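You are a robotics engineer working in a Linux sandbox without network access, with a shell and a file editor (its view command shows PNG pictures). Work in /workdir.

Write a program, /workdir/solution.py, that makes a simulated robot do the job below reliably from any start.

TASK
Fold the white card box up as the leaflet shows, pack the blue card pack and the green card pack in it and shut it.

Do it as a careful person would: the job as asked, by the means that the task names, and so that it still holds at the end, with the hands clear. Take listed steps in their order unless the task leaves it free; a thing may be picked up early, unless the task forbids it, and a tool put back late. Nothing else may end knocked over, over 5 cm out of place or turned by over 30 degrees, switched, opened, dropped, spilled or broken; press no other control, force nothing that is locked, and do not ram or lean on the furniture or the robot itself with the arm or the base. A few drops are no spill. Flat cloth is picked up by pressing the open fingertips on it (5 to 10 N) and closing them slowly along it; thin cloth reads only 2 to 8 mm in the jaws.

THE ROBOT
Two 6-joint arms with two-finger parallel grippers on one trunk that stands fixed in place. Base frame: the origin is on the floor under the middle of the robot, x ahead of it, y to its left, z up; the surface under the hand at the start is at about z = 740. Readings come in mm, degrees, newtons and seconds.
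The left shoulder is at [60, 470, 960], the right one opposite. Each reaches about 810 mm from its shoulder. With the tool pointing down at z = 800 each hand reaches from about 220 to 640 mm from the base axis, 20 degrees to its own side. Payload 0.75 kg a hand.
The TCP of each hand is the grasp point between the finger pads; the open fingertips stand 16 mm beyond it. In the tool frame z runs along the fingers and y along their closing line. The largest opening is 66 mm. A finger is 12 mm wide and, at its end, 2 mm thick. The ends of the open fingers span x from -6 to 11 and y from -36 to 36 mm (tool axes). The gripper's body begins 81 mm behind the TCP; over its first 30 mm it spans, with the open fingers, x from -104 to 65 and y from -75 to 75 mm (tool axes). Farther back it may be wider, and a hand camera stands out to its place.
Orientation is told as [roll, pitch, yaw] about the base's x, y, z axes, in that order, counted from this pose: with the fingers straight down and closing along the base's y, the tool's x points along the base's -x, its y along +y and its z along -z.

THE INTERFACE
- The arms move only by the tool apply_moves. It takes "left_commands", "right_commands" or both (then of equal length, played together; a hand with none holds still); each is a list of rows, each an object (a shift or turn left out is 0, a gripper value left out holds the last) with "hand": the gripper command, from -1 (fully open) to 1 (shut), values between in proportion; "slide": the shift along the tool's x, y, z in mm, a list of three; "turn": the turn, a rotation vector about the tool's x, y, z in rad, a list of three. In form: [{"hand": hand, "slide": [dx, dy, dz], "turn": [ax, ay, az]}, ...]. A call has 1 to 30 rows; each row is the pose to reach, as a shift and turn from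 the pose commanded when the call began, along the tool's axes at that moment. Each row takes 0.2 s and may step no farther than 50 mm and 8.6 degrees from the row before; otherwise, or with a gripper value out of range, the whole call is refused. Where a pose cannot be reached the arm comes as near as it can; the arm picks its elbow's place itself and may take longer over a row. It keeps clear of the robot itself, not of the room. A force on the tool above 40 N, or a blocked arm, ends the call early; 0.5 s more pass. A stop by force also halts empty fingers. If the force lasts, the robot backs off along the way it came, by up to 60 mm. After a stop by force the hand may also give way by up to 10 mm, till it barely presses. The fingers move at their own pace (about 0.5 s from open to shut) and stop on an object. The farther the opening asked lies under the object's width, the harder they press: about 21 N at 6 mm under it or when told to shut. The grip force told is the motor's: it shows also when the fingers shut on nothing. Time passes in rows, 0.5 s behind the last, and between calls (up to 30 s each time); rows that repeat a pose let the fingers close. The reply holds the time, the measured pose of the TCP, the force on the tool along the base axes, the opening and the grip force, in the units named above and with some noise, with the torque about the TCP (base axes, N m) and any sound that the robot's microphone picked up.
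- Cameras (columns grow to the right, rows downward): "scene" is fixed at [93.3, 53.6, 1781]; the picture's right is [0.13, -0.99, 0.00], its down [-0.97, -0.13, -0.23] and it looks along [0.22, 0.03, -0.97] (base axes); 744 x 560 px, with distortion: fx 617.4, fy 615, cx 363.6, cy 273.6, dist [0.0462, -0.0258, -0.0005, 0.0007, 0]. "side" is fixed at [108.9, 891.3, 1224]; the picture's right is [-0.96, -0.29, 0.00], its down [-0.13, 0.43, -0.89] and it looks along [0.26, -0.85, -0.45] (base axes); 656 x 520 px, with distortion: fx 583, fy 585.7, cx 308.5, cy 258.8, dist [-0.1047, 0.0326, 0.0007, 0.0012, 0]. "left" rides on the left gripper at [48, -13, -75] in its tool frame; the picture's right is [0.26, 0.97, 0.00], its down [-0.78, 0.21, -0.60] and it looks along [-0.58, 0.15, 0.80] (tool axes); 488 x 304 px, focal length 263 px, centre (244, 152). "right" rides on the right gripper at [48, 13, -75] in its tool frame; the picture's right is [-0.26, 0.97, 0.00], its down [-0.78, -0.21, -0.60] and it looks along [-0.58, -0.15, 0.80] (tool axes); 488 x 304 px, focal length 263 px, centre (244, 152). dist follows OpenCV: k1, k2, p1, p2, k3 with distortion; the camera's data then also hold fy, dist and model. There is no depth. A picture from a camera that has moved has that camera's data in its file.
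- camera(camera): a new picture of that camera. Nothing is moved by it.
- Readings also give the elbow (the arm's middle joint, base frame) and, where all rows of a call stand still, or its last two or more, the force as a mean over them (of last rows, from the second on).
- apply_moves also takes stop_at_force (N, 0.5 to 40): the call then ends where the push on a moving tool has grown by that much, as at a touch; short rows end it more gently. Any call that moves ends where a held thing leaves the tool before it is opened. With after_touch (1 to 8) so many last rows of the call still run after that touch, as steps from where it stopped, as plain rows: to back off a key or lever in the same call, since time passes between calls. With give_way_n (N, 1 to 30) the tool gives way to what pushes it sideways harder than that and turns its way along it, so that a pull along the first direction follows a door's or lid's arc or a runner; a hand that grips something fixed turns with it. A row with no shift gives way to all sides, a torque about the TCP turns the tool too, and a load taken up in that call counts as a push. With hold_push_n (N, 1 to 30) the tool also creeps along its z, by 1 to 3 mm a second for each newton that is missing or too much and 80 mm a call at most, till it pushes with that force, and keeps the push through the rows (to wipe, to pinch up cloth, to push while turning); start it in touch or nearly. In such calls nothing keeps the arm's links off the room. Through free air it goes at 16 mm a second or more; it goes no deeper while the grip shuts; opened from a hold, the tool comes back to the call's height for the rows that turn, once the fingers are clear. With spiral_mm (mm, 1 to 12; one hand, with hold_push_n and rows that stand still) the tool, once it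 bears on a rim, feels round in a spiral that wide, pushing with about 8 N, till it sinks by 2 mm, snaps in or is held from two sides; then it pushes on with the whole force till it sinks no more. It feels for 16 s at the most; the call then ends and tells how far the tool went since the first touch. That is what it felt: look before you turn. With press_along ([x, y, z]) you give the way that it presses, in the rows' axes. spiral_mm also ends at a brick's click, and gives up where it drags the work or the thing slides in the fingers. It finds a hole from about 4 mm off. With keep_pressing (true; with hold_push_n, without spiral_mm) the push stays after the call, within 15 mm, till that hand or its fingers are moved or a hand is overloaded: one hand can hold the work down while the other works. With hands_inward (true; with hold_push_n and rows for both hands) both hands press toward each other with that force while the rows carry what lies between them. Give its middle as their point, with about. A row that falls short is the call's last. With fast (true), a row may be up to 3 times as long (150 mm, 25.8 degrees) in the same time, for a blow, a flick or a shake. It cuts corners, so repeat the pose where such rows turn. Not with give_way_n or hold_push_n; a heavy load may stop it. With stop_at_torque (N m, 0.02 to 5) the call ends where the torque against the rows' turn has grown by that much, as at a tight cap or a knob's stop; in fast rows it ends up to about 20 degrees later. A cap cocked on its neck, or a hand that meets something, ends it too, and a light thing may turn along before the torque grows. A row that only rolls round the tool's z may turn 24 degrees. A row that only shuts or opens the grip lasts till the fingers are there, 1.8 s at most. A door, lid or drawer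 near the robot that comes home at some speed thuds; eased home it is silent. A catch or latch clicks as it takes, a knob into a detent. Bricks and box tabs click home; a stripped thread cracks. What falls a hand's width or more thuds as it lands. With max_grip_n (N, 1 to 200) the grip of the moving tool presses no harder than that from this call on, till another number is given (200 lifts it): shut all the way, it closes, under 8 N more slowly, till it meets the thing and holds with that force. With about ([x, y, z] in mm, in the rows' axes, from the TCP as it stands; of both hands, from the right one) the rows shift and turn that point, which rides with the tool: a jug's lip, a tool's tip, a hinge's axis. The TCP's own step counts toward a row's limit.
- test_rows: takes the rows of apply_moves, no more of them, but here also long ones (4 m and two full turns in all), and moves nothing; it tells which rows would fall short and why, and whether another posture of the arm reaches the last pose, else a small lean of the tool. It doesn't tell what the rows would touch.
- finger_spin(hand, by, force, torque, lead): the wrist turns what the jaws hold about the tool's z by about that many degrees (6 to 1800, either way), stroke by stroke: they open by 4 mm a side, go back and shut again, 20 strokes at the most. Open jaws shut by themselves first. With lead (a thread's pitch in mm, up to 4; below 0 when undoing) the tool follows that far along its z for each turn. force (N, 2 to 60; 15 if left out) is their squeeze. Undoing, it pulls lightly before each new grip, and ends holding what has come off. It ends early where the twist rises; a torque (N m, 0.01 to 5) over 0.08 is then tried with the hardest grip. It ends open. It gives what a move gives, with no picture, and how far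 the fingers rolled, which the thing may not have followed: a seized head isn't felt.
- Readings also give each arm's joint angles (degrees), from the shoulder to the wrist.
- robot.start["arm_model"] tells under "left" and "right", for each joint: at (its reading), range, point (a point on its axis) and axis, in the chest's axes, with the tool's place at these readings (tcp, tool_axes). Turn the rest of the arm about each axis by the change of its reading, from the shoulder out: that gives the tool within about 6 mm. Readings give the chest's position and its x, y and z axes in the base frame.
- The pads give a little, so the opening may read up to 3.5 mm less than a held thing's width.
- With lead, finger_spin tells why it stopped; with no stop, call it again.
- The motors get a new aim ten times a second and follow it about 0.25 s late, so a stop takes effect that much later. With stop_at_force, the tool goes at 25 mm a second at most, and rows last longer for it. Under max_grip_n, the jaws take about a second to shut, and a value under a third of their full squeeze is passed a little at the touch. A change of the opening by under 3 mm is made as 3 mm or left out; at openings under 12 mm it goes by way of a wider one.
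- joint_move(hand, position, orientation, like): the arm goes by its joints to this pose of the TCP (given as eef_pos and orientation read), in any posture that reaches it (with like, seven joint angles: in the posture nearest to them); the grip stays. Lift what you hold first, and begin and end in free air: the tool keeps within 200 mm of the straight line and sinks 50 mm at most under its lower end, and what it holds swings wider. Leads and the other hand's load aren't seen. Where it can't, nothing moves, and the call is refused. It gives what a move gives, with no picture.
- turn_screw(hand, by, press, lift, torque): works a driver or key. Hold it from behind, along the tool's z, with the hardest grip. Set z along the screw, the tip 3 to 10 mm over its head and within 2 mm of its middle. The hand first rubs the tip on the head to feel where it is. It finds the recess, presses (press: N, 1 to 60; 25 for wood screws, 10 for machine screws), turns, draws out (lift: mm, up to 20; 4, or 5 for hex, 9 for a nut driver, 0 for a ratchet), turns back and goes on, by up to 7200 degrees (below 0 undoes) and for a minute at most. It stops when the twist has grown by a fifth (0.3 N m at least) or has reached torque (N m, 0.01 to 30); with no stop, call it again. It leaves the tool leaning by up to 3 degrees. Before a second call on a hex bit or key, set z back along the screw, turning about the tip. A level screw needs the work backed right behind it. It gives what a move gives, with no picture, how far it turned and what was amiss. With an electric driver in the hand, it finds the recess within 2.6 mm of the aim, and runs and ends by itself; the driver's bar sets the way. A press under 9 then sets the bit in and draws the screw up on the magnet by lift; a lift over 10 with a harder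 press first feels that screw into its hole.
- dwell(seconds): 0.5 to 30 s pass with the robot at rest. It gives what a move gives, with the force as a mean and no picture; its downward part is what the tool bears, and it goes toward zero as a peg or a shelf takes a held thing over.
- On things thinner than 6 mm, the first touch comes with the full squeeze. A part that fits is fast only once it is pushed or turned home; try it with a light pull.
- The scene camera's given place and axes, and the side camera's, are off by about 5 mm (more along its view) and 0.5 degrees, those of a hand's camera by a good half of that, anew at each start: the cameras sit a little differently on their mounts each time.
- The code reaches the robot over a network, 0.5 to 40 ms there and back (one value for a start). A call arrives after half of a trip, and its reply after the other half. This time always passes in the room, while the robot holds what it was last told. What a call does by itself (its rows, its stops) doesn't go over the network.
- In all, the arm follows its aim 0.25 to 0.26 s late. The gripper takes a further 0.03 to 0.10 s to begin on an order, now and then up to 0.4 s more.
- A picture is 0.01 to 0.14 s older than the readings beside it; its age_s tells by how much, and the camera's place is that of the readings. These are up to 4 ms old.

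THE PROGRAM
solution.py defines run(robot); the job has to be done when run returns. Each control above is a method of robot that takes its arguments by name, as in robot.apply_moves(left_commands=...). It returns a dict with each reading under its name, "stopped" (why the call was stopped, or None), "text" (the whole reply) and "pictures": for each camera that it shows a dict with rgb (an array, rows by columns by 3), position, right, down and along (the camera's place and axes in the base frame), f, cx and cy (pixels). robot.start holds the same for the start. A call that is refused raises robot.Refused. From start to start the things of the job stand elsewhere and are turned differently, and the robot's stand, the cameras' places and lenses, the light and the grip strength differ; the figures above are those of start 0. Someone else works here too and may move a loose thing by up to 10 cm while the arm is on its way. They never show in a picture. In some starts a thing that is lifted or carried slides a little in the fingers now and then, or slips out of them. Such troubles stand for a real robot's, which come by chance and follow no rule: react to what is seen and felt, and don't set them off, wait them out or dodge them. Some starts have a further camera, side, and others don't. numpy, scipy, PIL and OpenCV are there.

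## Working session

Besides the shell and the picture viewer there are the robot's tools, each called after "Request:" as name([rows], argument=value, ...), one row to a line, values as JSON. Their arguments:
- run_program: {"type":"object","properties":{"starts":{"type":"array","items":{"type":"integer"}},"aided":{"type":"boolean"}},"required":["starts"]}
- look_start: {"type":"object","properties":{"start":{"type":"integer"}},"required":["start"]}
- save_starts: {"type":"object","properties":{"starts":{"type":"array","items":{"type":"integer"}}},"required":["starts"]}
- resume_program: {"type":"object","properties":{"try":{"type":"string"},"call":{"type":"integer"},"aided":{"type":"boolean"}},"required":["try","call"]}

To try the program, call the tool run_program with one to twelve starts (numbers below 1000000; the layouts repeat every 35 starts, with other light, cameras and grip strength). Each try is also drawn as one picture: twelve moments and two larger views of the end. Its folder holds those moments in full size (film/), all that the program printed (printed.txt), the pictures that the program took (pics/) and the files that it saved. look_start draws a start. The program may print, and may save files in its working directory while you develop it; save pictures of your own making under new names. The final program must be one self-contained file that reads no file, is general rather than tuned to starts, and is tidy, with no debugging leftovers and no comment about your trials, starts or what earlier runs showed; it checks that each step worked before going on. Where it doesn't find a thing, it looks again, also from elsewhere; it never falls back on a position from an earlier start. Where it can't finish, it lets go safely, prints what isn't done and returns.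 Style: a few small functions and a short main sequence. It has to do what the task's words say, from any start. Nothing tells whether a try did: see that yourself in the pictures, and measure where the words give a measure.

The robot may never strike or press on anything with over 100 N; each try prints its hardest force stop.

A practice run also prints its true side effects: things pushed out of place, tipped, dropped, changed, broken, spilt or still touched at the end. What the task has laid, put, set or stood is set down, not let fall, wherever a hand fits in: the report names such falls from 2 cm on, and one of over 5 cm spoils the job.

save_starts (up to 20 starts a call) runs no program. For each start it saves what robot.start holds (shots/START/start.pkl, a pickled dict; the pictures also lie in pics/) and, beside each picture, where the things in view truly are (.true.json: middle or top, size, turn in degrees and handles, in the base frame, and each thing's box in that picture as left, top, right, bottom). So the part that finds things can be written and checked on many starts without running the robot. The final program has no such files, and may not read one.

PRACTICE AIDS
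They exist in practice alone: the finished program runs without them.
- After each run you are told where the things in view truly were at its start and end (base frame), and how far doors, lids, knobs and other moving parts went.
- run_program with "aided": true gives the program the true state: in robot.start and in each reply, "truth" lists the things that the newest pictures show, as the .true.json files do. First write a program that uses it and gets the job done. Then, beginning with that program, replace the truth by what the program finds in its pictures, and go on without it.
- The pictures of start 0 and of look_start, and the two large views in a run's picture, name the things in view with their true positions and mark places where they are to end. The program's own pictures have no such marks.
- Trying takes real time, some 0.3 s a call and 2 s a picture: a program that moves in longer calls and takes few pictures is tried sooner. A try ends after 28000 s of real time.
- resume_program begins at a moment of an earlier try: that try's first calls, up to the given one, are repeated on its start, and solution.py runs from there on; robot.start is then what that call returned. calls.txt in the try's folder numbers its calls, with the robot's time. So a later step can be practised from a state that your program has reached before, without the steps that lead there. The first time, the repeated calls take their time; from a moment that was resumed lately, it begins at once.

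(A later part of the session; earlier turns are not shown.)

```bash
cd /workdir && cat src/d_fold.py
```

```text
# ---------------------------------------------------------------- folding

HOME = (358, -10, 0)
SIDES = {1: "far", -1: "near"}


def aim(arm, frame, x, y, tilt):
    """A fingertip pose on the card, tilted toward the arm's side by at least this much and enough to reach."""
    while arm.stretch(frame @ tool(x, y, 0, facing(arm), tilt)) > REACH and tilt < 42:
        tilt += 2
    return lowered(frame @ tool(x, y, 0, facing(arm), tilt), CARD)


def press_down(rig, goals, force, opening=OPEN):
    """Set the fingertips on the card and bear down on it."""
    travel(rig, {arm: shifted(goal, z=12) for arm, goal in goals.items()}, widths={arm: opening for arm in goals})
    rig.move({arm: [goal, goal] for arm, goal in goals.items()}, 30,
             pushes={arm: [(0, 0, -2), (0, 0, -force)] for arm in goals})


def hold(rig, box, arm, x, y, tilt=30, opening=OPEN):
    press_down(rig, {arm: aim(arm, box.frame, x, y, tilt)}, 18, opening)


def drag(rig, paths, force, friction, opening=OPEN):
    """Bear down at the start of each path and draw what lies under the fingertips along it."""
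    press_down(rig, {arm: path[0] for arm, path in paths.items()}, force, opening)
    ways = {arm: (path[-1] - path[0])[:2, 3] for arm, path in paths.items()}
    rig.move(paths, 50, rest=2,
             pushes={arm: force * np.r_[friction * way / (np.linalg.norm(way) + 2), -1] for arm, way in ways.items()})


def bring_box(rig, box, place, shift):
    """Shift the box until it is seen to stand at this place."""
    for _ in range(5):
        if (np.abs(box.place - place) < (7, 18, 4)).all():
            return
        shift(rig, box, place)
        observe(rig, box)
    raise Failed("the box does not come to its place")


def slide(rig, box, place):
    """Slide the box over the table, with both hands bearing on it well clear of the robot's body."""
    def awkwardness(spot):
        return max(75, *(abs(apply(frame, (*spot, 0))[0] - 380) for frame in (box.frame, on_table(*place))))

    def hand(arm, y):
        on_ears = [(x, 110 * np.sign(y)) for x in (50, -50, 80, -80) if box.state["far side"] < 10]
        spot = apply(box.frame, (*min([(0, y), (25, y), (-25, y)] + on_ears, key=awkwardness), 0))
        return aim(arm, on_table(*spot[:2], 15 * np.sign(y)), 0, 0, 8)

    hands = {rig.left: hand(rig.left, 105), rig.right: hand(rig.right, -150)}
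    moves = [on_table(*stop) @ np.linalg.inv(box.frame) for stop in np.linspace(box.place, place, 6)]
    drag(rig, {arm: [move @ start for move in moves] for arm, start in hands.items()}, 14, 0.46)


class Crease:
    """A crease that lies on the table, with the hand that works on the panel beyond it."""

    def __init__(self, box, arm, x, y, outward, width, heading, tilt):
        self.arm, self.width = arm, width
        self.frame = box.frame @ pose((x, y, CARD / 2), rotation("z", outward))
        self.posture = pose(rotation=rotation("y", 7)) @ tool(0, 0, 0, heading - outward, tilt)

    def hand(self, radius, angle):
        """The pose that puts the lowest corner of the outer fingertip on this place round the crease."""
        goal = self.frame @ pose(rotation("y", -angle) @ (radius, 0, 0)) @ self.posture
        return shifted(goal @ pose((0, -np.sign(self.posture[0, 1]) * OPEN / 2, 0)), z=4.9 * abs(goal[2, 0]))

    def force(self, angle, inward, onward):
        """A push toward the crease and onward round it."""
        return self.frame[:3, :3] @ rotation("y", -angle) @ (-inward, 0, onward)


def pry_up(rig, crease, holder):
    """Raise a flat panel: thrust a fingertip against its edge, and carry the edge up by friction."""
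    arm, weight = crease.arm, holder.push
    beside, against = [lowered(crease.hand(crease.width + gap, 0), -1) for gap in (6.5, 0)]
    travel(rig, {arm: shifted(beside, z=14)}, widths={arm: OPEN})
    rig.settle(arm, within=3)
    rig.move({arm: [beside, against]}, 25, pushes={arm: [(0, 0, -2), crease.force(0, 5, -3.3)]})
    show(rig, 'beside', arm, holder, frame=crease.frame)
    for angles in ([0], [7, 14, 21], [30, 41, 52]):
        lifts = np.interp(angles, (0, 7, 21, 60), (-3, 1.5, 4, 3))
        forces = np.array([crease.force(a, 14 * (1 - a / 250), lift) for a, lift in zip(angles, lifts)])
        rig.move({arm: [shifted(crease.hand(crease.width, a), z=-1.5) for a in angles]}, 15, rest=2,
                 pushes={arm: forces, holder: weight - forces * (0.8, 0.8, 0)})
        show(rig, 'pry %d' % angles[-1], arm, frame=crease.frame)
    rig.wait(4)
    rig.move({arm: [arm.goal, shifted(arm.goal, z=25)]}, 60, pushes={arm: (0, 0, 0), holder: weight})
    show(rig, 'pried')


def fold_over(rig, crease, holder, top):
    """Push a raised panel over to this angle, and keep it there while the crease sets."""
    arm, weight, radius = crease.arm, holder.push, crease.width - 14
    travel(rig, {arm: crease.hand(crease.width + 4, 7)}, widths={arm: OPEN})
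    for angles in ([35, 55, 75], np.linspace(95, top, 4)):
        forces = np.array([crease.force(a, 0, a / 27) for a in angles])
        rig.move({arm: [crease.hand(radius - 8 * (a < 90), a) for a in angles]}, 30, rest=2,
                 pushes={arm: forces, holder: weight - forces * (0.8, 0.8, 0)})
    rig.wait(10)
    show(rig, 'held', arm, frame=crease.frame)
    rig.move({arm: [crease.hand(radius, a) for a in np.linspace(top, 70, 4)]}, 50,
             pushes={arm: (0, 0, 0), holder: weight})
    lift_off(rig, arm)


def raise_side(rig, box, side):
    left, right = rig.arms

    def crease(y):
        return Crease(box, right, 86.4 * side, y, 90 - 90 * side, 58, 90, 28)

    bring_box(rig, box, (318, -10, 0) if side > 0 else (352, -10, 25), slide)
    hold(rig, box, left, -30 * side, -30, opening=40)
    pry_up(rig, crease(-60), left)
    lift_off(rig, left)
    hold(rig, box, left, -30 * side, 55, opening=40)
    fold_over(rig, crease(-45), left, 141)


def fold_ear(rig, box, side, end, start=0):
    """Sweep an ear round with a fingertip low down, where it does not bend the side wall."""
    arm = rig.left if end > 0 else rig.right
    flip = np.array([side, end, 1])

    def hand(angle, opening):
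        height = np.interp(angle, (85, 163), (25, 12))
        spot = flip * ((86.4, 70.6, height) + rotation("z", angle) @ (2 + 4 * np.sin(np.radians(angle)), 46, 0))
        lean = rotation("y", -side * np.interp(angle, (85, 145), (0, 24)))
        return box.frame @ pose(spot, lean) @ tool(0, 0, 0, facing(arm), 26, finger=side * end * opening / 2)

    def sweep(*angles, effort=1 / 28):
        openings = np.interp(angles, (0, 30, 85, 110), (50, 30, 30, 0))
        pushes = [box.frame[:3, :3] @ (flip * (rotation("z", angle) @ (-effort * angle, 0, 0))) for angle in angles]
        rig.move({arm: list(map(hand, angles, openings))}, 45, widths={arm: openings}, pushes={arm: pushes})

    travel(rig, {arm: hand(start - 48, 63)}, widths={arm: 63})
    sweep(*[angle for angle in (0, 30, 60, 85) if angle >= start])
    sweep(110, 135, 163 if side > 0 else 155)
    show(rig, 'ear', arm, frame=box.frame)
    sweep(130, 110, effort=1 / 70)
    rig.wait(7)
    rig.move({arm: hand(70, 0)}, pushes={arm: (0, 0, 0)})
    lift_off(rig, arm)


def fold_ears(rig, box, end):
    bring_box(rig, box, HOME, slide)
    if end > 0:
        hold(rig, box, rig.right, 0, -55, 38)
    else:
        hold(rig, box, rig.left, 0, 57, 38, 0)
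    for side, name in SIDES.items():
        if box.state[f"{name} {'back' if end > 0 else 'front'} ear"] < 75:
            fold_ear(rig, box, side, end)


def hold_rim(rig, box):
    press_down(rig, {rig.right: box.frame @ tool(0, -56, 61, 90, 55)}, 22)


def square_ears(rig, box):
    """Fold the back ears in again, so that they leave room for the back wall."""
    hold_rim(rig, box)
    for side in (1, -1):
        fold_ear(rig, box, side, 1, 60)


def take_side(rig, box, arm, side=1):
    """Pinch a side wall, which sets it upright. Gives the hand's pose in the box's frame."""
    grip = tool(86.4 * side, -facing(arm) / 9, 32, facing(arm), 25)
    travel(rig, {arm: box.frame @ grip}, widths={arm: 60})
    rig.move({}, widths={arm: 0}, rest=3)
    show(rig, 'side taken', arm, frame=box.frame)
    return grip


def let_go(rig, arm):
    rig.move({arm: [arm.goal] * 2}, widths={arm: [arm.opening, 56]}, pushes={arm: (0, 0, 0)}, rest=3, max_grip_n=200)


def get_under(rig, box, arm, x, edge):
    """Lift the box by its far side and set it down with this edge on the arm's fingers. The other hand holds on."""
    holder = rig.left if arm is rig.right else rig.right
    grip = take_side(rig, box, holder)
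    before, under = [box.frame @ tool(x, edge + np.sign(edge) * gap, 9, facing(arm), 52) for gap in (20, -14)]
    travel(rig, {arm: before}, widths={arm: 24})
    rig.move({holder: box.frame @ pose((-110, 0, 0), rotation("y", -14)) @ shifted(grip, x=110)}, 40, rest=2)
    show(rig, 'lifted', holder, frame=box.frame)
    rig.move({arm: under}, 50)
    rig.move({holder: [box.frame @ grip] * 2}, 40, pushes={holder: [(0, 0, 0), (0, 0, -16)]}, rest=2)
    show(rig, 'under', arm, holder, frame=box.frame)


def raise_front(rig, box):
    """Push the front wall upright by its far end, and on until the crease along its top gives."""
    left, right = rig.arms

    def hand(front, rim):
        spot = rotation("x", -front) @ ((0, -58, 0) + rotation("x", -rim) @ (0, -42, -4))
        return box.frame @ tool(*spot + (55, -74.1, CARD / 2), 90, 58)

    if box.state["front"] < 10:
        bring_box(rig, box, HOME, slide)
    take_side(rig, box, left, -1)
    let_go(rig, left)
    get_under(rig, box, right, 55, -196)
    for way, push in (([(15, 0), (35, 0)], 1), ([(55, 5), (75, 10)], 3), ([(88, 15)], 5),
                      ([(90, 35)], 5), ([(90, 55)], 4)):
        rig.move({right: [hand(*stop) for stop in way]}, 40, rest=2,
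                 pushes={right: (0, push, 0), left: (0, -push, -16)})
        show(rig, 'front', right, frame=box.frame)
    rig.wait(6)
    rig.move({right: [hand(90, 0), hand(50, 0)]}, pushes={right: (0, 0, 0), left: (0, 0, 0)})
    let_go(rig, left)


def hold_sides_up(rig, box):
    """Lay the left fingers across the back ears and draw them together: the sides stand upright and the box is held."""
    left = rig.left
    over, resting, drawn = [box.frame @ tool(0, 27, z, -90, 62) for z in (66, 50, 44)]
    travel(rig, {left: over}, widths={left: OPEN})
    rig.settle(left)
    rig.move({left: resting}, 20, pushes={left: (0, 0, -7)}, rest=2)
    show(rig, 'resting', left, frame=box.frame)
    rig.move({left: drawn}, 4, widths={left: 46}, rest=2)
    show(rig, 'drawn', left, frame=box.frame)
    rig.move({left: shifted(drawn, z=4)}, widths={left: 52}, rest=2)
    rig.move({}, pushes={left: (0, 0, -14)}, rest=2)
    show(rig, 'pressed', left, frame=box.frame)


def on_inner_wall(box, front, bend, radius, lean, opening):
    """The pose with the leading fingertip on the inner wall, for these angles of the front wall and the roll."""
    spot = rotation("x", -bend / 2) @ (0, -6.8, 0) + rotation("x", -bend) @ (0, -radius, 0)
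    spot = rotation("x", -front) @ (spot - (0, 58, 0)) + (50, -74.1, CARD / 2)
    return box.frame @ pose(spot, rotation("x", lean)) @ tool(0, 0, 0, 0, finger=opening / 2)


def roll_front(rig, box):
    left, right = rig.arms

    def astride(opening):
        return box.frame @ pose((50, -75.5 + opening / 2, 11), rotation("x", -5)) @ tool(0, 0, 0, 0)

    hold_sides_up(rig, box)
    travel(rig, {right: on_inner_wall(box, 30, 20, 48, 35, 62)}, 140, {right: 62})
    up = [(50, 30, 48, 32, 62), (70, 40, 48, 26, 62), (84, 55, 48, 18, 62), (85, 75, 48, 14, 62), (85, 90, 48, 10, 62)]
    over = [(86, 110, 47, 6, 62), (87, 130, 46, 2, 56), (88, 150, 45, -2, 42)]
    for way in (up, over):
        rig.move({right: [on_inner_wall(box, *stop) for stop in way]}, 30, rest=2,
                 widths={right: [stop[-1] for stop in way]})
        show(rig, 'roll', right, left, frame=box.frame)
    for push in (4, 8, 12):
        if right.pose[2, 3] > TABLE_Z + 14:
            rig.move({right: astride(29)}, 15, widths={right: 29}, pushes={right: (0, 0, -push)}, rest=3)
            show(rig, 'down', right, frame=box.frame)
    rig.wait(8)
    rig.move({right: astride(9.5)}, 6, widths={right: 0}, pushes={right: (0, 0, 0)}, rest=3)
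    show(rig, 'pinch', right, frame=box.frame)
    press_tabs(rig, box)


def press_tabs(rig, box):
    """While the right hand keeps the double wall shut, press on its top until the tabs click into their slots."""
    left, right = rig.arms
    rig.move({}, pushes={right: (0, 0, -6)}, max_grip_n=10)
    rig.move({left: [left.goal, shifted(left.goal, z=55)]}, pushes={left: (0, 0, 0)})
    over, on = [box.frame @ tool(-56, -80, z, -74, 56, 45) for z in (82, 65)]
    travel(rig, {left: over}, 100, {left: 0})
    for force in (12, 20, 26):
        if rig.clicks < 2:
            rig.move({left: on}, 25, pushes={left: (0, 0, -force)}, rest=12)
            show(rig, 'press %d' % force, left, right, frame=box.frame)
    park(rig, left)
    let_go(rig, right)
    hold_rim(rig, box)
    rig.wait(6)
    show(rig, 'seated', right, frame=box.frame)
```

```bash
cd /workdir && cat src/g_main.py && cat dev/build.sh dev/final.sh dev/log.sh dev/x9.py
```

```text
# ---------------------------------------------------------------- the job

def both(panel, least, likely):
    return {f"{side} {panel}": (least, likely) for side in SIDES.values()}


# What is done, how, and for the panels concerned the least and the likely angle that it leaves.
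STEPS = [
    ("raise the far side", partial(raise_side, side=1), {"far side": (70, 82)}),
    ("raise the near side", partial(raise_side, side=-1), {"near side": (70, 82)}),
    ("fold the back ears in", partial(fold_ears, end=1), both("side", 50, 71) | both("back ear", 70, 88)),
    ("fold the front ears in", partial(fold_ears, end=-1), both("side", 50, 72) | both("front ear", 70, 88)),
    ("raise the front", raise_front, {"front": (30, 51), "rim": (0, 23)} | both("side", 50, 82)),
    ("roll the front in and lock it", roll_front, {name: (60, TRAY[name]) for name in TRAY} | {"front": (80, 90)}),
    ("square the back ears", square_ears, both("back ear", 80, 92)),
    ("raise the back", fold_back, {"back": (18, 32)}),
    ("lay the lid open", lay_lid_open, {"back": (-10, 3)}),
    ("fold the far wing in", partial(fold_wing, side=1), {"far wing": (70, 90)}),
    ("fold the near wing in", partial(fold_wing, side=-1), {"near wing": (70, 90)}),
    ("fold the flap in", fold_flap, {"flap": (45, 68), "back": (-10, 8)}),
    ("pack the blue pack", partial(stow_pack, colour="blue"), {}),
    ("pack the green pack", partial(stow_pack, colour="green"), {}),
    ("shut the lid", shut_lid, {"back": (80, 90), "lid": (84, 92), "flap": (-180, 87)}),
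]


def release(rig):
    """Set down a pack that is still in a hand, then open both hands and stop pressing."""
    for arm in rig.arms:
        if arm.opening == 0 and arm.width > 40:
            with suppress(Failed):
                rig.move({arm: lowered(arm.goal, 5)}, 25, stop_at_force=15)
    rig.move({}, widths={arm: max(arm.width + 6, 30) if arm.width < 60 else OPEN for arm in rig.arms},
             pushes={arm: (0, 0, 0) for arm in rig.arms}, rest=3, max_grip_n=200)
    lift_off(rig, *rig.arms, height=120)


def do_step(rig, box, action, angles):
    """Do one step and look whether it has worked; try again if it has not."""
    for _ in range(4):
        try:
            if not box.state["flap"]:
                for colour in SLOTS:
                    slide_pack_aside(rig, box, colour)
            action(rig, box)
            trouble = None
        except Failed as reason:
            trouble = reason
            release(rig)
        observe(rig, box, {name: likely for name, (_, likely) in angles.items()})
        wrong = [name for name, (least, _) in angles.items() if box.state[name] < least]
        if not wrong and not (trouble and not angles):
            if "inner" in angles:
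                box.state |= TRAY
                observe(rig, box)
            return
        note('RETRY', trouble, wrong)
    raise Failed(trouble or "not folded far enough: " + ", ".join(wrong))


def run(robot):
    rig, left_to_do = Rig(robot), list(STEPS)
    try:
        box = find_box(rig)
        while left_to_do:
            do_step(rig, box, *left_to_do[0][1:])
            left_to_do.pop(0)
        print("The box is folded, packed and shut.")
    except (Failed, robot.Refused) as reason:
        print(f"Stopped ({reason}). Not done: " + "; ".join(step[0] for step in left_to_do))
        with suppress(Failed, robot.Refused):
            release(rig)
            park(rig)
#!/bin/bash
# dev/build.sh experiment.py [number of steps] [run to resume] [call]
cd /workdir; (cat src/[a-y]_*.py dev/hooks.py $1; echo "COUNT = ${2:-99}; RESUME = '$3', '$4'") > solution.py; python3 -m py_compile solution.py
#!/bin/bash
cd /workdir; cat src/[a-y]_*.py | grep -vE '^\s*(show|note|compare|compare_pack)\(' > solution.py; python3 -m py_compile solution.py; wc solution.py; awk 'length>120{print FILENAME":"FNR": "length}' solution.py; python3 -m pyflakes solution.py 2>&1 | head
#!/bin/bash
# log of a run, naming each angle only where it changed
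cd /workdir; python3 - "$@" <<'Q'
import sys,glob,re
runs=sorted(glob.glob('runs/*')); last=runs[-1][5:8]
pat=sys.argv[1] if len(sys.argv)>1 else ''
keep=sys.argv[2] if len(sys.argv)>2 else 'observe|FAIL|fail|!!|calib|offset|end|RETRY|pack|aside'
lo,hi=map(int,sys.argv[3:5]) if len(sys.argv)>4 else (0,9999)
for r in [r for r in runs if (r[5:8]==last and r.endswith('start'+pat if pat else '')) or (pat and r.endswith('/'+pat))]:
    print('=====',r); seen={}; n=0; fits=[]; cps=[]
    def f(m):
        k,v=m[1],int(m[2]); o=seen.get(k,0)
        if abs(v-o)<2: return ''
        seen[k]=v; return m[0]
    def g(m):
        v=[int(x) for x in re.findall(r'-?\d+',m[0])]; o=seen.get('box',[0]*5)
        if max(abs(a-b) for a,b in zip(v,o))<2: return ''
        seen['box']=v; return m[0]
    for l in open(r+'/log.txt'):
        if m:=re.match(r'\d+',l): n=int(m[0])
        if l.startswith('   fit'): fits.append(float(l.split()[1])); continue
        if l.startswith('CHECK'): cps.append(l.split()[-3]); continue
        if re.search(keep,l) and lo<=n<=hi: print(re.sub(r' +',' ',re.sub(r'box\[[^\]]*\] \S+ t\d+',g,re.sub(r' (\w+)=(-?\d+)',f,l.rstrip()))).replace('observe ',''))
    print('checkpoints',*cps,'least fit',min(fits,default=0))
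Q
def run(robot):
    rig, st = begin(robot); box = None
    try:
        if st is None:
            note('calib cameras', list(rig.cameras))
            if round(robot.start['left_eef_pos'][0] * 10) % 2: rig.cameras.pop('side', None); note('calib without side')
            box = find_box(rig); st = dict(state=box.state, next=0)
            if 'box' in TRUTH: rig.offset = box.place - true_place(rig); rig.offset[2] = 0; note('offset', rig.offset)
            checkpoint(rig, 'calibrated', **st)
        box = Box((0, 0, 0)); box.state = st['state']
        if st['next']: observe(rig, box)
        for i in range(st['next'], min(len(STEPS), st['next'] + COUNT)):
            do_step(rig, box, *STEPS[i][1:])
            checkpoint(rig, STEPS[i][0], state=box.state, next=i + 1)
        rig.robot.dwell(seconds=10); show(rig, 'end')
    except Failed as e:
        note('FAILED', e); show(rig, 'failed', *rig.arms, cams=['side', 'scene'])
```

```bash
cd /workdir && cat src/a_core.py src/c_setup.py
```

```text
"""Fold up the mailer box, put both card packs in it and shut it."""
import re
from contextlib import suppress
from functools import partial

import cv2
import numpy as np
from scipy.ndimage import map_coordinates
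from scipy.optimize import least_squares
from scipy.spatial.transform import Rotation

TABLE_Z = 740.0
DOWN = np.diag([-1.0, 1.0, -1.0])  # the tool's axes at orientation zero
TIP = np.array([3.0, 0.0, 16.0])  # middle of the fingertips, from the TCP in tool axes
WRIST = np.array([-3.0, 0.0, -216.0])  # from the fingertips
REACH = 575.0  # the farthest that the wrist is asked to be from its shoulder
OPEN = 66.0
JOINT_STIFFNESS = np.array([65, 280, 230, 80, 100, 20]) * 1e3  # N mm per radian
JOINT_SAG = np.radians([0, 0.24, 0.17, 0.62, 0.44, 0]) / 100  # for each mm of the hand's lever
JOINT_DRAG = np.radians([0.1, 0.66, 0.37, 0.1, 0.14, 0.14])  # how far friction keeps a joint behind its aim


class Failed(Exception):
    """A step could not be done."""


# ---------------------------------------------------------------- poses

def pose(position=(0, 0, 0), rotation=np.eye(3)):
    result = np.eye(4)
    result[:3, :3], result[:3, 3] = rotation, position
    return result


def rotation(axes, *degrees):
    return Rotation.from_euler(axes, degrees if len(axes) > 1 else degrees[0], degrees=True).as_matrix()


def turn_of(matrix):
    return cv2.Rodrigues(np.ascontiguousarray(matrix[:3, :3]))[0].ravel()


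def turned(vector):
    return cv2.Rodrigues(np.array(vector, float))[0]


def apply(frame, points):
    return np.asarray(points, float) @ frame[:3, :3].T + frame[:3, 3]


def on_table(x, y, yaw):
    return pose((x, y, TABLE_Z), rotation("z", yaw))


def tool(x, y, z, heading, tilt=0.0, spin=0.0, finger=0.0):
    """Fingertip pose: tilted from straight down so as to point toward heading, then spun.

    At spin 0 the fingers close across the heading. finger is the working point's place on the closing line.
    """
    axes = rotation("ZYZ", heading, -tilt, spin) @ DOWN
    return pose((x, y, z), axes) @ pose((0, -finger, 0))


def between(a, b, share):
    turn = turn_of(a[:3, :3].T @ b[:3, :3])
    return pose(a[:3, 3] + share * (b[:3, 3] - a[:3, 3]), a[:3, :3] @ turned(share * turn))


# ---------------------------------------------------------------- arms

class Arm:
    """One arm's kinematics. True joint angles are the read ones plus `zero`."""

    def __init__(self, name, start):
        model = start["arm_model"][name]
        self.name = name
        self.used = [i for i, axis in enumerate(model["axis"]) if any(axis)]
        self.at = np.radians(model["at"])[self.used]
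        self.limits = np.radians(model["range"])[self.used].T
        self.points = np.add(model["point"], start["chest position"])[self.used]
        self.axes = np.array(model["axis"])[self.used]
        tool_axes = Rotation.from_matrix(np.transpose(model["tool_axes"])).as_matrix()
        self.home = pose(np.add(model["tcp"], start["chest position"]), tool_axes) @ pose(TIP)
        self.zero, self.opening = np.zeros(6), OPEN
        self.read(start)
        self.restart()

    def forward(self, joints):
        """The fingertip pose and its Jacobian."""
        frame, points, axes = np.eye(4), [], []
        for point, axis, angle in zip(self.points, self.axes, joints - self.at):
            points.append(apply(frame, point))
            axes.append(frame[:3, :3] @ axis)
            turn = turned(axis * angle)
            frame = frame @ pose(point - turn @ point, turn)
        frame = frame @ self.home
        return frame, np.hstack([np.cross(axes, frame[:3, 3] - points), axes]).T

    def inverse(self, goal, joints):
        weight = np.array([1, 1, 1, 100, 100, 100])
        for _ in range(60):
            frame, jacobian = self.forward(joints)
            error = weight * np.r_[goal[:3, 3] - frame[:3, 3], turn_of(goal[:3, :3] @ frame[:3, :3].T)]
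            if np.abs(error).max() < 0.02:
                break
            jacobian = jacobian * weight[:, None]
            step = np.linalg.solve(jacobian.T @ jacobian + (4 + error @ error) * np.eye(6), jacobian.T @ error)
            joints = np.clip(joints + step, *self.limits)
        return joints

    def read(self, reply):
        axes = rotation("xyz", *reply[self.name + "_orientation"]) @ DOWN
        self.told = pose(reply[self.name + "_eef_pos"], axes) @ pose(TIP)
        self.readings = list(reply[self.name + "_joint angles"])
        self.joints = self.inverse(self.told, np.radians(self.readings)[self.used])
        self.width = reply[self.name + "_width"]
        self.force = np.array(reply.get(self.name + "_mean force", reply[self.name + "_contact_force"]))

    @property
    def pose(self):
        return self.forward(self.joints + self.zero)[0]

    def restart(self):
        """Take the place where the arm stands as its goal and as what it was last told."""
        self.goal, self.goal_joints = self.pose, self.joints + self.zero
        self.command = self.told
        self.drag, self.trim, self.push = np.zeros(6), np.zeros(6), np.zeros(3)

    def command_for(self, goal, push):
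        """What to ask of the soft joints so that the fingertips come to goal and press with push."""
        joints = self.inverse(goal, self.goal_joints)
        self.drag = np.clip(self.drag + 3 * (joints - self.goal_joints), -JOINT_DRAG, JOINT_DRAG)
        self.goal, self.goal_joints, self.push = goal, joints, push
        jacobian = self.forward(joints)[1]
        levers = np.cross(jacobian[3:].T, 140 * goal[:3, 2])[:, 2] - jacobian[2]
        friction = self.drag * (1, levers[1] / 400, 1, 1, 1, 1)
        lag = jacobian[:3].T @ push / JOINT_STIFFNESS - JOINT_SAG * levers + friction
        return self.forward(joints - self.zero + lag + self.trim)[0]

    def steps_along(self, plan, moments):
        """The (command, opening) for each moment, given as (leg, share), of a plan of (goal, push, opening)."""
        self.goal_joints = self.inverse(self.goal, self.joints + self.zero)
        steps, command = [], self.command
        for leg, share in moments:
            goals, *others = zip(*plan[leg:leg + 2])
            push, opening = [a + share * (b - a) for a, b in others]
            wanted = self.command_for(between(*goals, share), push)
            command = between(command, wanted, 1 / max(1, stride(command, wanted)))
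            steps.append((command, opening))
        return steps

    def row(self, command, opening):
        span = pose(TIP) @ np.linalg.inv(self.command) @ command @ pose(-TIP)
        return {"hand": float(1 - 2 * opening / OPEN), "slide": span[:3, 3].tolist(),
                "turn": Rotation.from_matrix(span[:3, :3]).as_rotvec().tolist()}

    def stretch(self, goal):
        """How far the wrist is from the shoulder at this goal."""
        return np.linalg.norm(apply(goal, WRIST) - self.points[1])


def stride(start, end):
    """The way from one pose to another, in parts of the longest row that the robot takes."""
    span = np.linalg.inv(start) @ end
    return max(np.linalg.norm(span[:3, 3]) / 47, np.linalg.norm(turn_of(span)) / 0.145)


def rows_needed(start, end, speed):
    """How many rows it takes from one (goal, push, opening) to the next."""
    way, push = np.linalg.norm((end[0] - start[0])[:3, 3]), np.linalg.norm(end[1] - start[1])
    return 1 + int(max(way / (0.2 * speed), 1.3 * stride(start[0], end[0]) + push / 5))


class Rig:
    """Both arms and the cameras. Goals are true fingertip poses in the base frame."""

    def __init__(self, robot):
        self.robot = robot
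        self.left, self.right = self.arms = Arm("left", robot.start), Arm("right", robot.start)
        self.cameras = {name: Camera(getattr(self, name, None)) for name in robot.start["pictures"]}
        self.views, self.clicks, self.adrift = [], 0, True

    def read(self, reply):
        for arm in self.arms:
            arm.read(reply)
        self.clicks += "".join(re.findall(r"heard:.*", reply["text"])).count("click")

    def wait(self, seconds):
        self.read(self.robot.dwell(seconds=seconds))

    def look(self, name):
        return View(self.robot.camera(camera=name)["pictures"][name], self.cameras[name])

    def move(self, paths, speed=150.0, widths=None, pushes=None, rest=1, **options):
        """Lead the arms in step through their goals; an opening and a push may be given for each goal."""
        widths, pushes = widths or {}, pushes or {}
        legs = max([np.size(path) // 16 for path in paths.values()], default=1)
        plans = {arm: [(arm.goal, arm.push, arm.opening),
                       *zip(np.broadcast_to(paths.get(arm, arm.goal), (legs, 4, 4)),
                            np.broadcast_to(pushes.get(arm, arm.push), (legs, 3)),
                            np.broadcast_to(widths.get(arm, arm.opening), legs))]
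                 for arm in self.arms if arm in {*paths, *widths, *pushes}}
        counts = [max(rows_needed(*plan[leg:leg + 2], speed) for plan in plans.values()) for leg in range(legs)]
        moments = [(leg, (row + 1) / count) for leg, count in enumerate(counts) for row in range(count)]
        steps = {arm: arm.steps_along(plan, moments + moments[-1:] * rest) for arm, plan in plans.items()}
        for first in range(0, len(moments) + rest, 30):
            self.send({arm: rows[first:first + 30] for arm, rows in steps.items()}, options)

    def send(self, steps, options):
        reply = self.robot.apply_moves(
            **{arm.name + "_commands": [arm.row(*step) for step in rows] for arm, rows in steps.items()}, **options)
        self.read(reply)
        self.views = []
        for arm, rows in steps.items():
            arm.command, arm.opening = rows[-1]
        short = "out of reach" in reply["text"]
        self.adrift |= short or bool(reply["stopped"])
        emptied = re.search(r"row (\d+).*left the tool", reply["stopped"] or "")
        if emptied:  # card that folds between the fingers gives this stop too; callers check what they hold
            steps = {arm: steps.get(arm, [(arm.command, arm.opening)] * len(rows))[max(int(emptied[1]) - 2, 0):]
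                     for arm in self.arms}
            for arm in self.arms:
                arm.command = arm.told
            self.send(steps, options)
        elif reply["stopped"] or short and any(stride(arm.told, arm.command) > 1 for arm in steps):
            for arm in self.arms:
                arm.restart()
            raise Failed(reply["stopped"] or "a pose is out of reach")

    def anchor(self):
        """After a stop, what the robot takes as its command is known only roughly: give it anew, in free air."""
        for arm in self.arms if self.adrift else ():
            tcp = arm.command @ pose(-TIP, DOWN)
            angles = Rotation.from_matrix(tcp[:3, :3]).as_euler("xyz", degrees=True)
            self.read(self.robot.joint_move(
                hand=arm.name, position=tcp[:3, 3].tolist(), orientation=angles.tolist(), like=arm.readings))
        self.adrift = False

    def settle(self, *arms, within=2.0):
        """In free air, take out what is left between the fingertips and their goals."""
        for _ in range(4):
            astray = [arm for arm in arms if np.linalg.norm((arm.goal - arm.pose)[:3, 3]) > within]
            if not astray:
                return
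            for arm in astray:
                error = arm.goal_joints - arm.joints - arm.zero
                slack = np.clip(arm.drag + 4 * error, -JOINT_DRAG, JOINT_DRAG) - arm.drag
                arm.drag, arm.trim = arm.drag + slack, np.clip(arm.trim + 0.8 * (error - slack / 4), -0.03, 0.03)
            self.move({arm: arm.goal for arm in astray})


# ---------------------------------------------------------------- moving about

def shifted(goal, x=0.0, y=0.0, z=0.0):
    return pose((x, y, z)) @ goal


def lowered(goal, z, opening=OPEN):
    """The goal at that height at which the fingertips' lowest corner is z above the table."""
    return shifted(goal, z=TABLE_Z + z + 4.9 * abs(goal[2, 0]) + opening / 2 * abs(goal[2, 1]) - goal[2, 3])


def raised(goal, height):
    return shifted(goal, z=max(0, TABLE_Z + height - goal[2, 3]))


def facing(arm):
    """The heading from this arm's side toward the other."""
    return -90 if arm.name == "left" else 90


def lift_off(rig, *arms, height=85):
    rig.move({arm: [arm.goal, raised(arm.goal, height)] for arm in arms}, 120, pushes={arm: (0, 0, 0) for arm in arms})


def travel(rig, goals, height=85, widths=None):
    """Go to the goals over the top of the box."""
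    for arm in goals:
        arm.trim = np.zeros(6)
    paths = {arm: [raised(arm.goal, height), raised(goal, height), goal] for arm, goal in goals.items()}
    rig.move(paths, widths=widths)


def park(rig, *arms):
    goals = {rig.left: tool(380, 520, 930, -60), rig.right: tool(380, -470, 930, 60)}
    arms = arms or rig.arms
    for arm in arms:
        arm.trim = np.zeros(6)
    rig.move({arm: [arm.goal, raised(arm.goal, 90), goals[arm]] for arm in arms}, 180,
             pushes={arm: (0, 0, 0) for arm in arms})


# ---------------------------------------------------------------- looking

def overview(rig):
    """What the fixed cameras see with the hands out of the way."""
    if not rig.views:
        park(rig)
        rig.anchor()
        rig.views = [rig.look(name) for name in ("scene", "side") if name in rig.cameras]
    return rig.views


def hand_views(rig, postures, middle=0.0):
    """What each hand's camera sees from these postures, mirrored for the two hands about y = middle."""
    views = []
    for arm, side in ((rig.left, -1), (rig.right, 1)):
        for x, y, z, heading, tilt, spin in postures:
            goal = tool(x, middle - side * y, TABLE_Z + z, side * heading, tilt, side * spin)
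            rig.move({arm: goal}, 200, widths={arm: OPEN}, rest=3)
            views.append(rig.look(arm.name))
        park(rig, arm)
    return views


def search(rig, thing, find):
    """Find a thing with the fixed cameras or, failing that, with the hands' cameras from all along the table."""
    found = find(overview(rig))
    if found is None:
        close = hand_views(rig, [(330, 430, 220, 10, -10, 0), (330, 140, 260, 30, -10, 0)])
        found = find(overview(rig) + close)
    if found is None:
        raise Failed(f"{thing} is not to be seen")
    return found


def observe(rig, box, expected=None):
    box.state = search(rig, "the box", lambda views: fit_box(views, box.state, expected or {}))
    compare(rig, box)


def find_box(rig):
    """Find the flat blank, look at it from many postures, and fit the arms and cameras to what is seen."""
    postures = [(340, 150, 110, 60, 20, 20), (360, 100, 90, 80, 5, -60), (340, 130, 130, 85, -15, 0),
                (350, 110, 80, 70, 25, 80), (330, 190, 70, 90, 35, 0), (340, 60, 120, 60, 10, 130)]
    for _ in range(3):
        place = search(rig, "the flat box", find_blank)
        views = hand_views(rig, postures, place[1] / 2) + overview(rig)
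        if np.abs(search(rig, "the flat box", find_blank) - place).max() > 3:
            continue
        place, agreement = fit_rig(rig, views, place)
        note("calibrated", place, agreement, np.degrees(rig.left.zero), np.degrees(rig.right.zero))
        if agreement > 0.5:
            box = Box(place)
            for camera in rig.cameras.values():
                camera.white = np.median([view.white for view in views if view.camera is camera], axis=0)
            for view in overview(rig):
                view.camera.backdrop = backdrop(view, box)
            return box
    raise Failed("the cameras do not agree on where the flat box lies")
```

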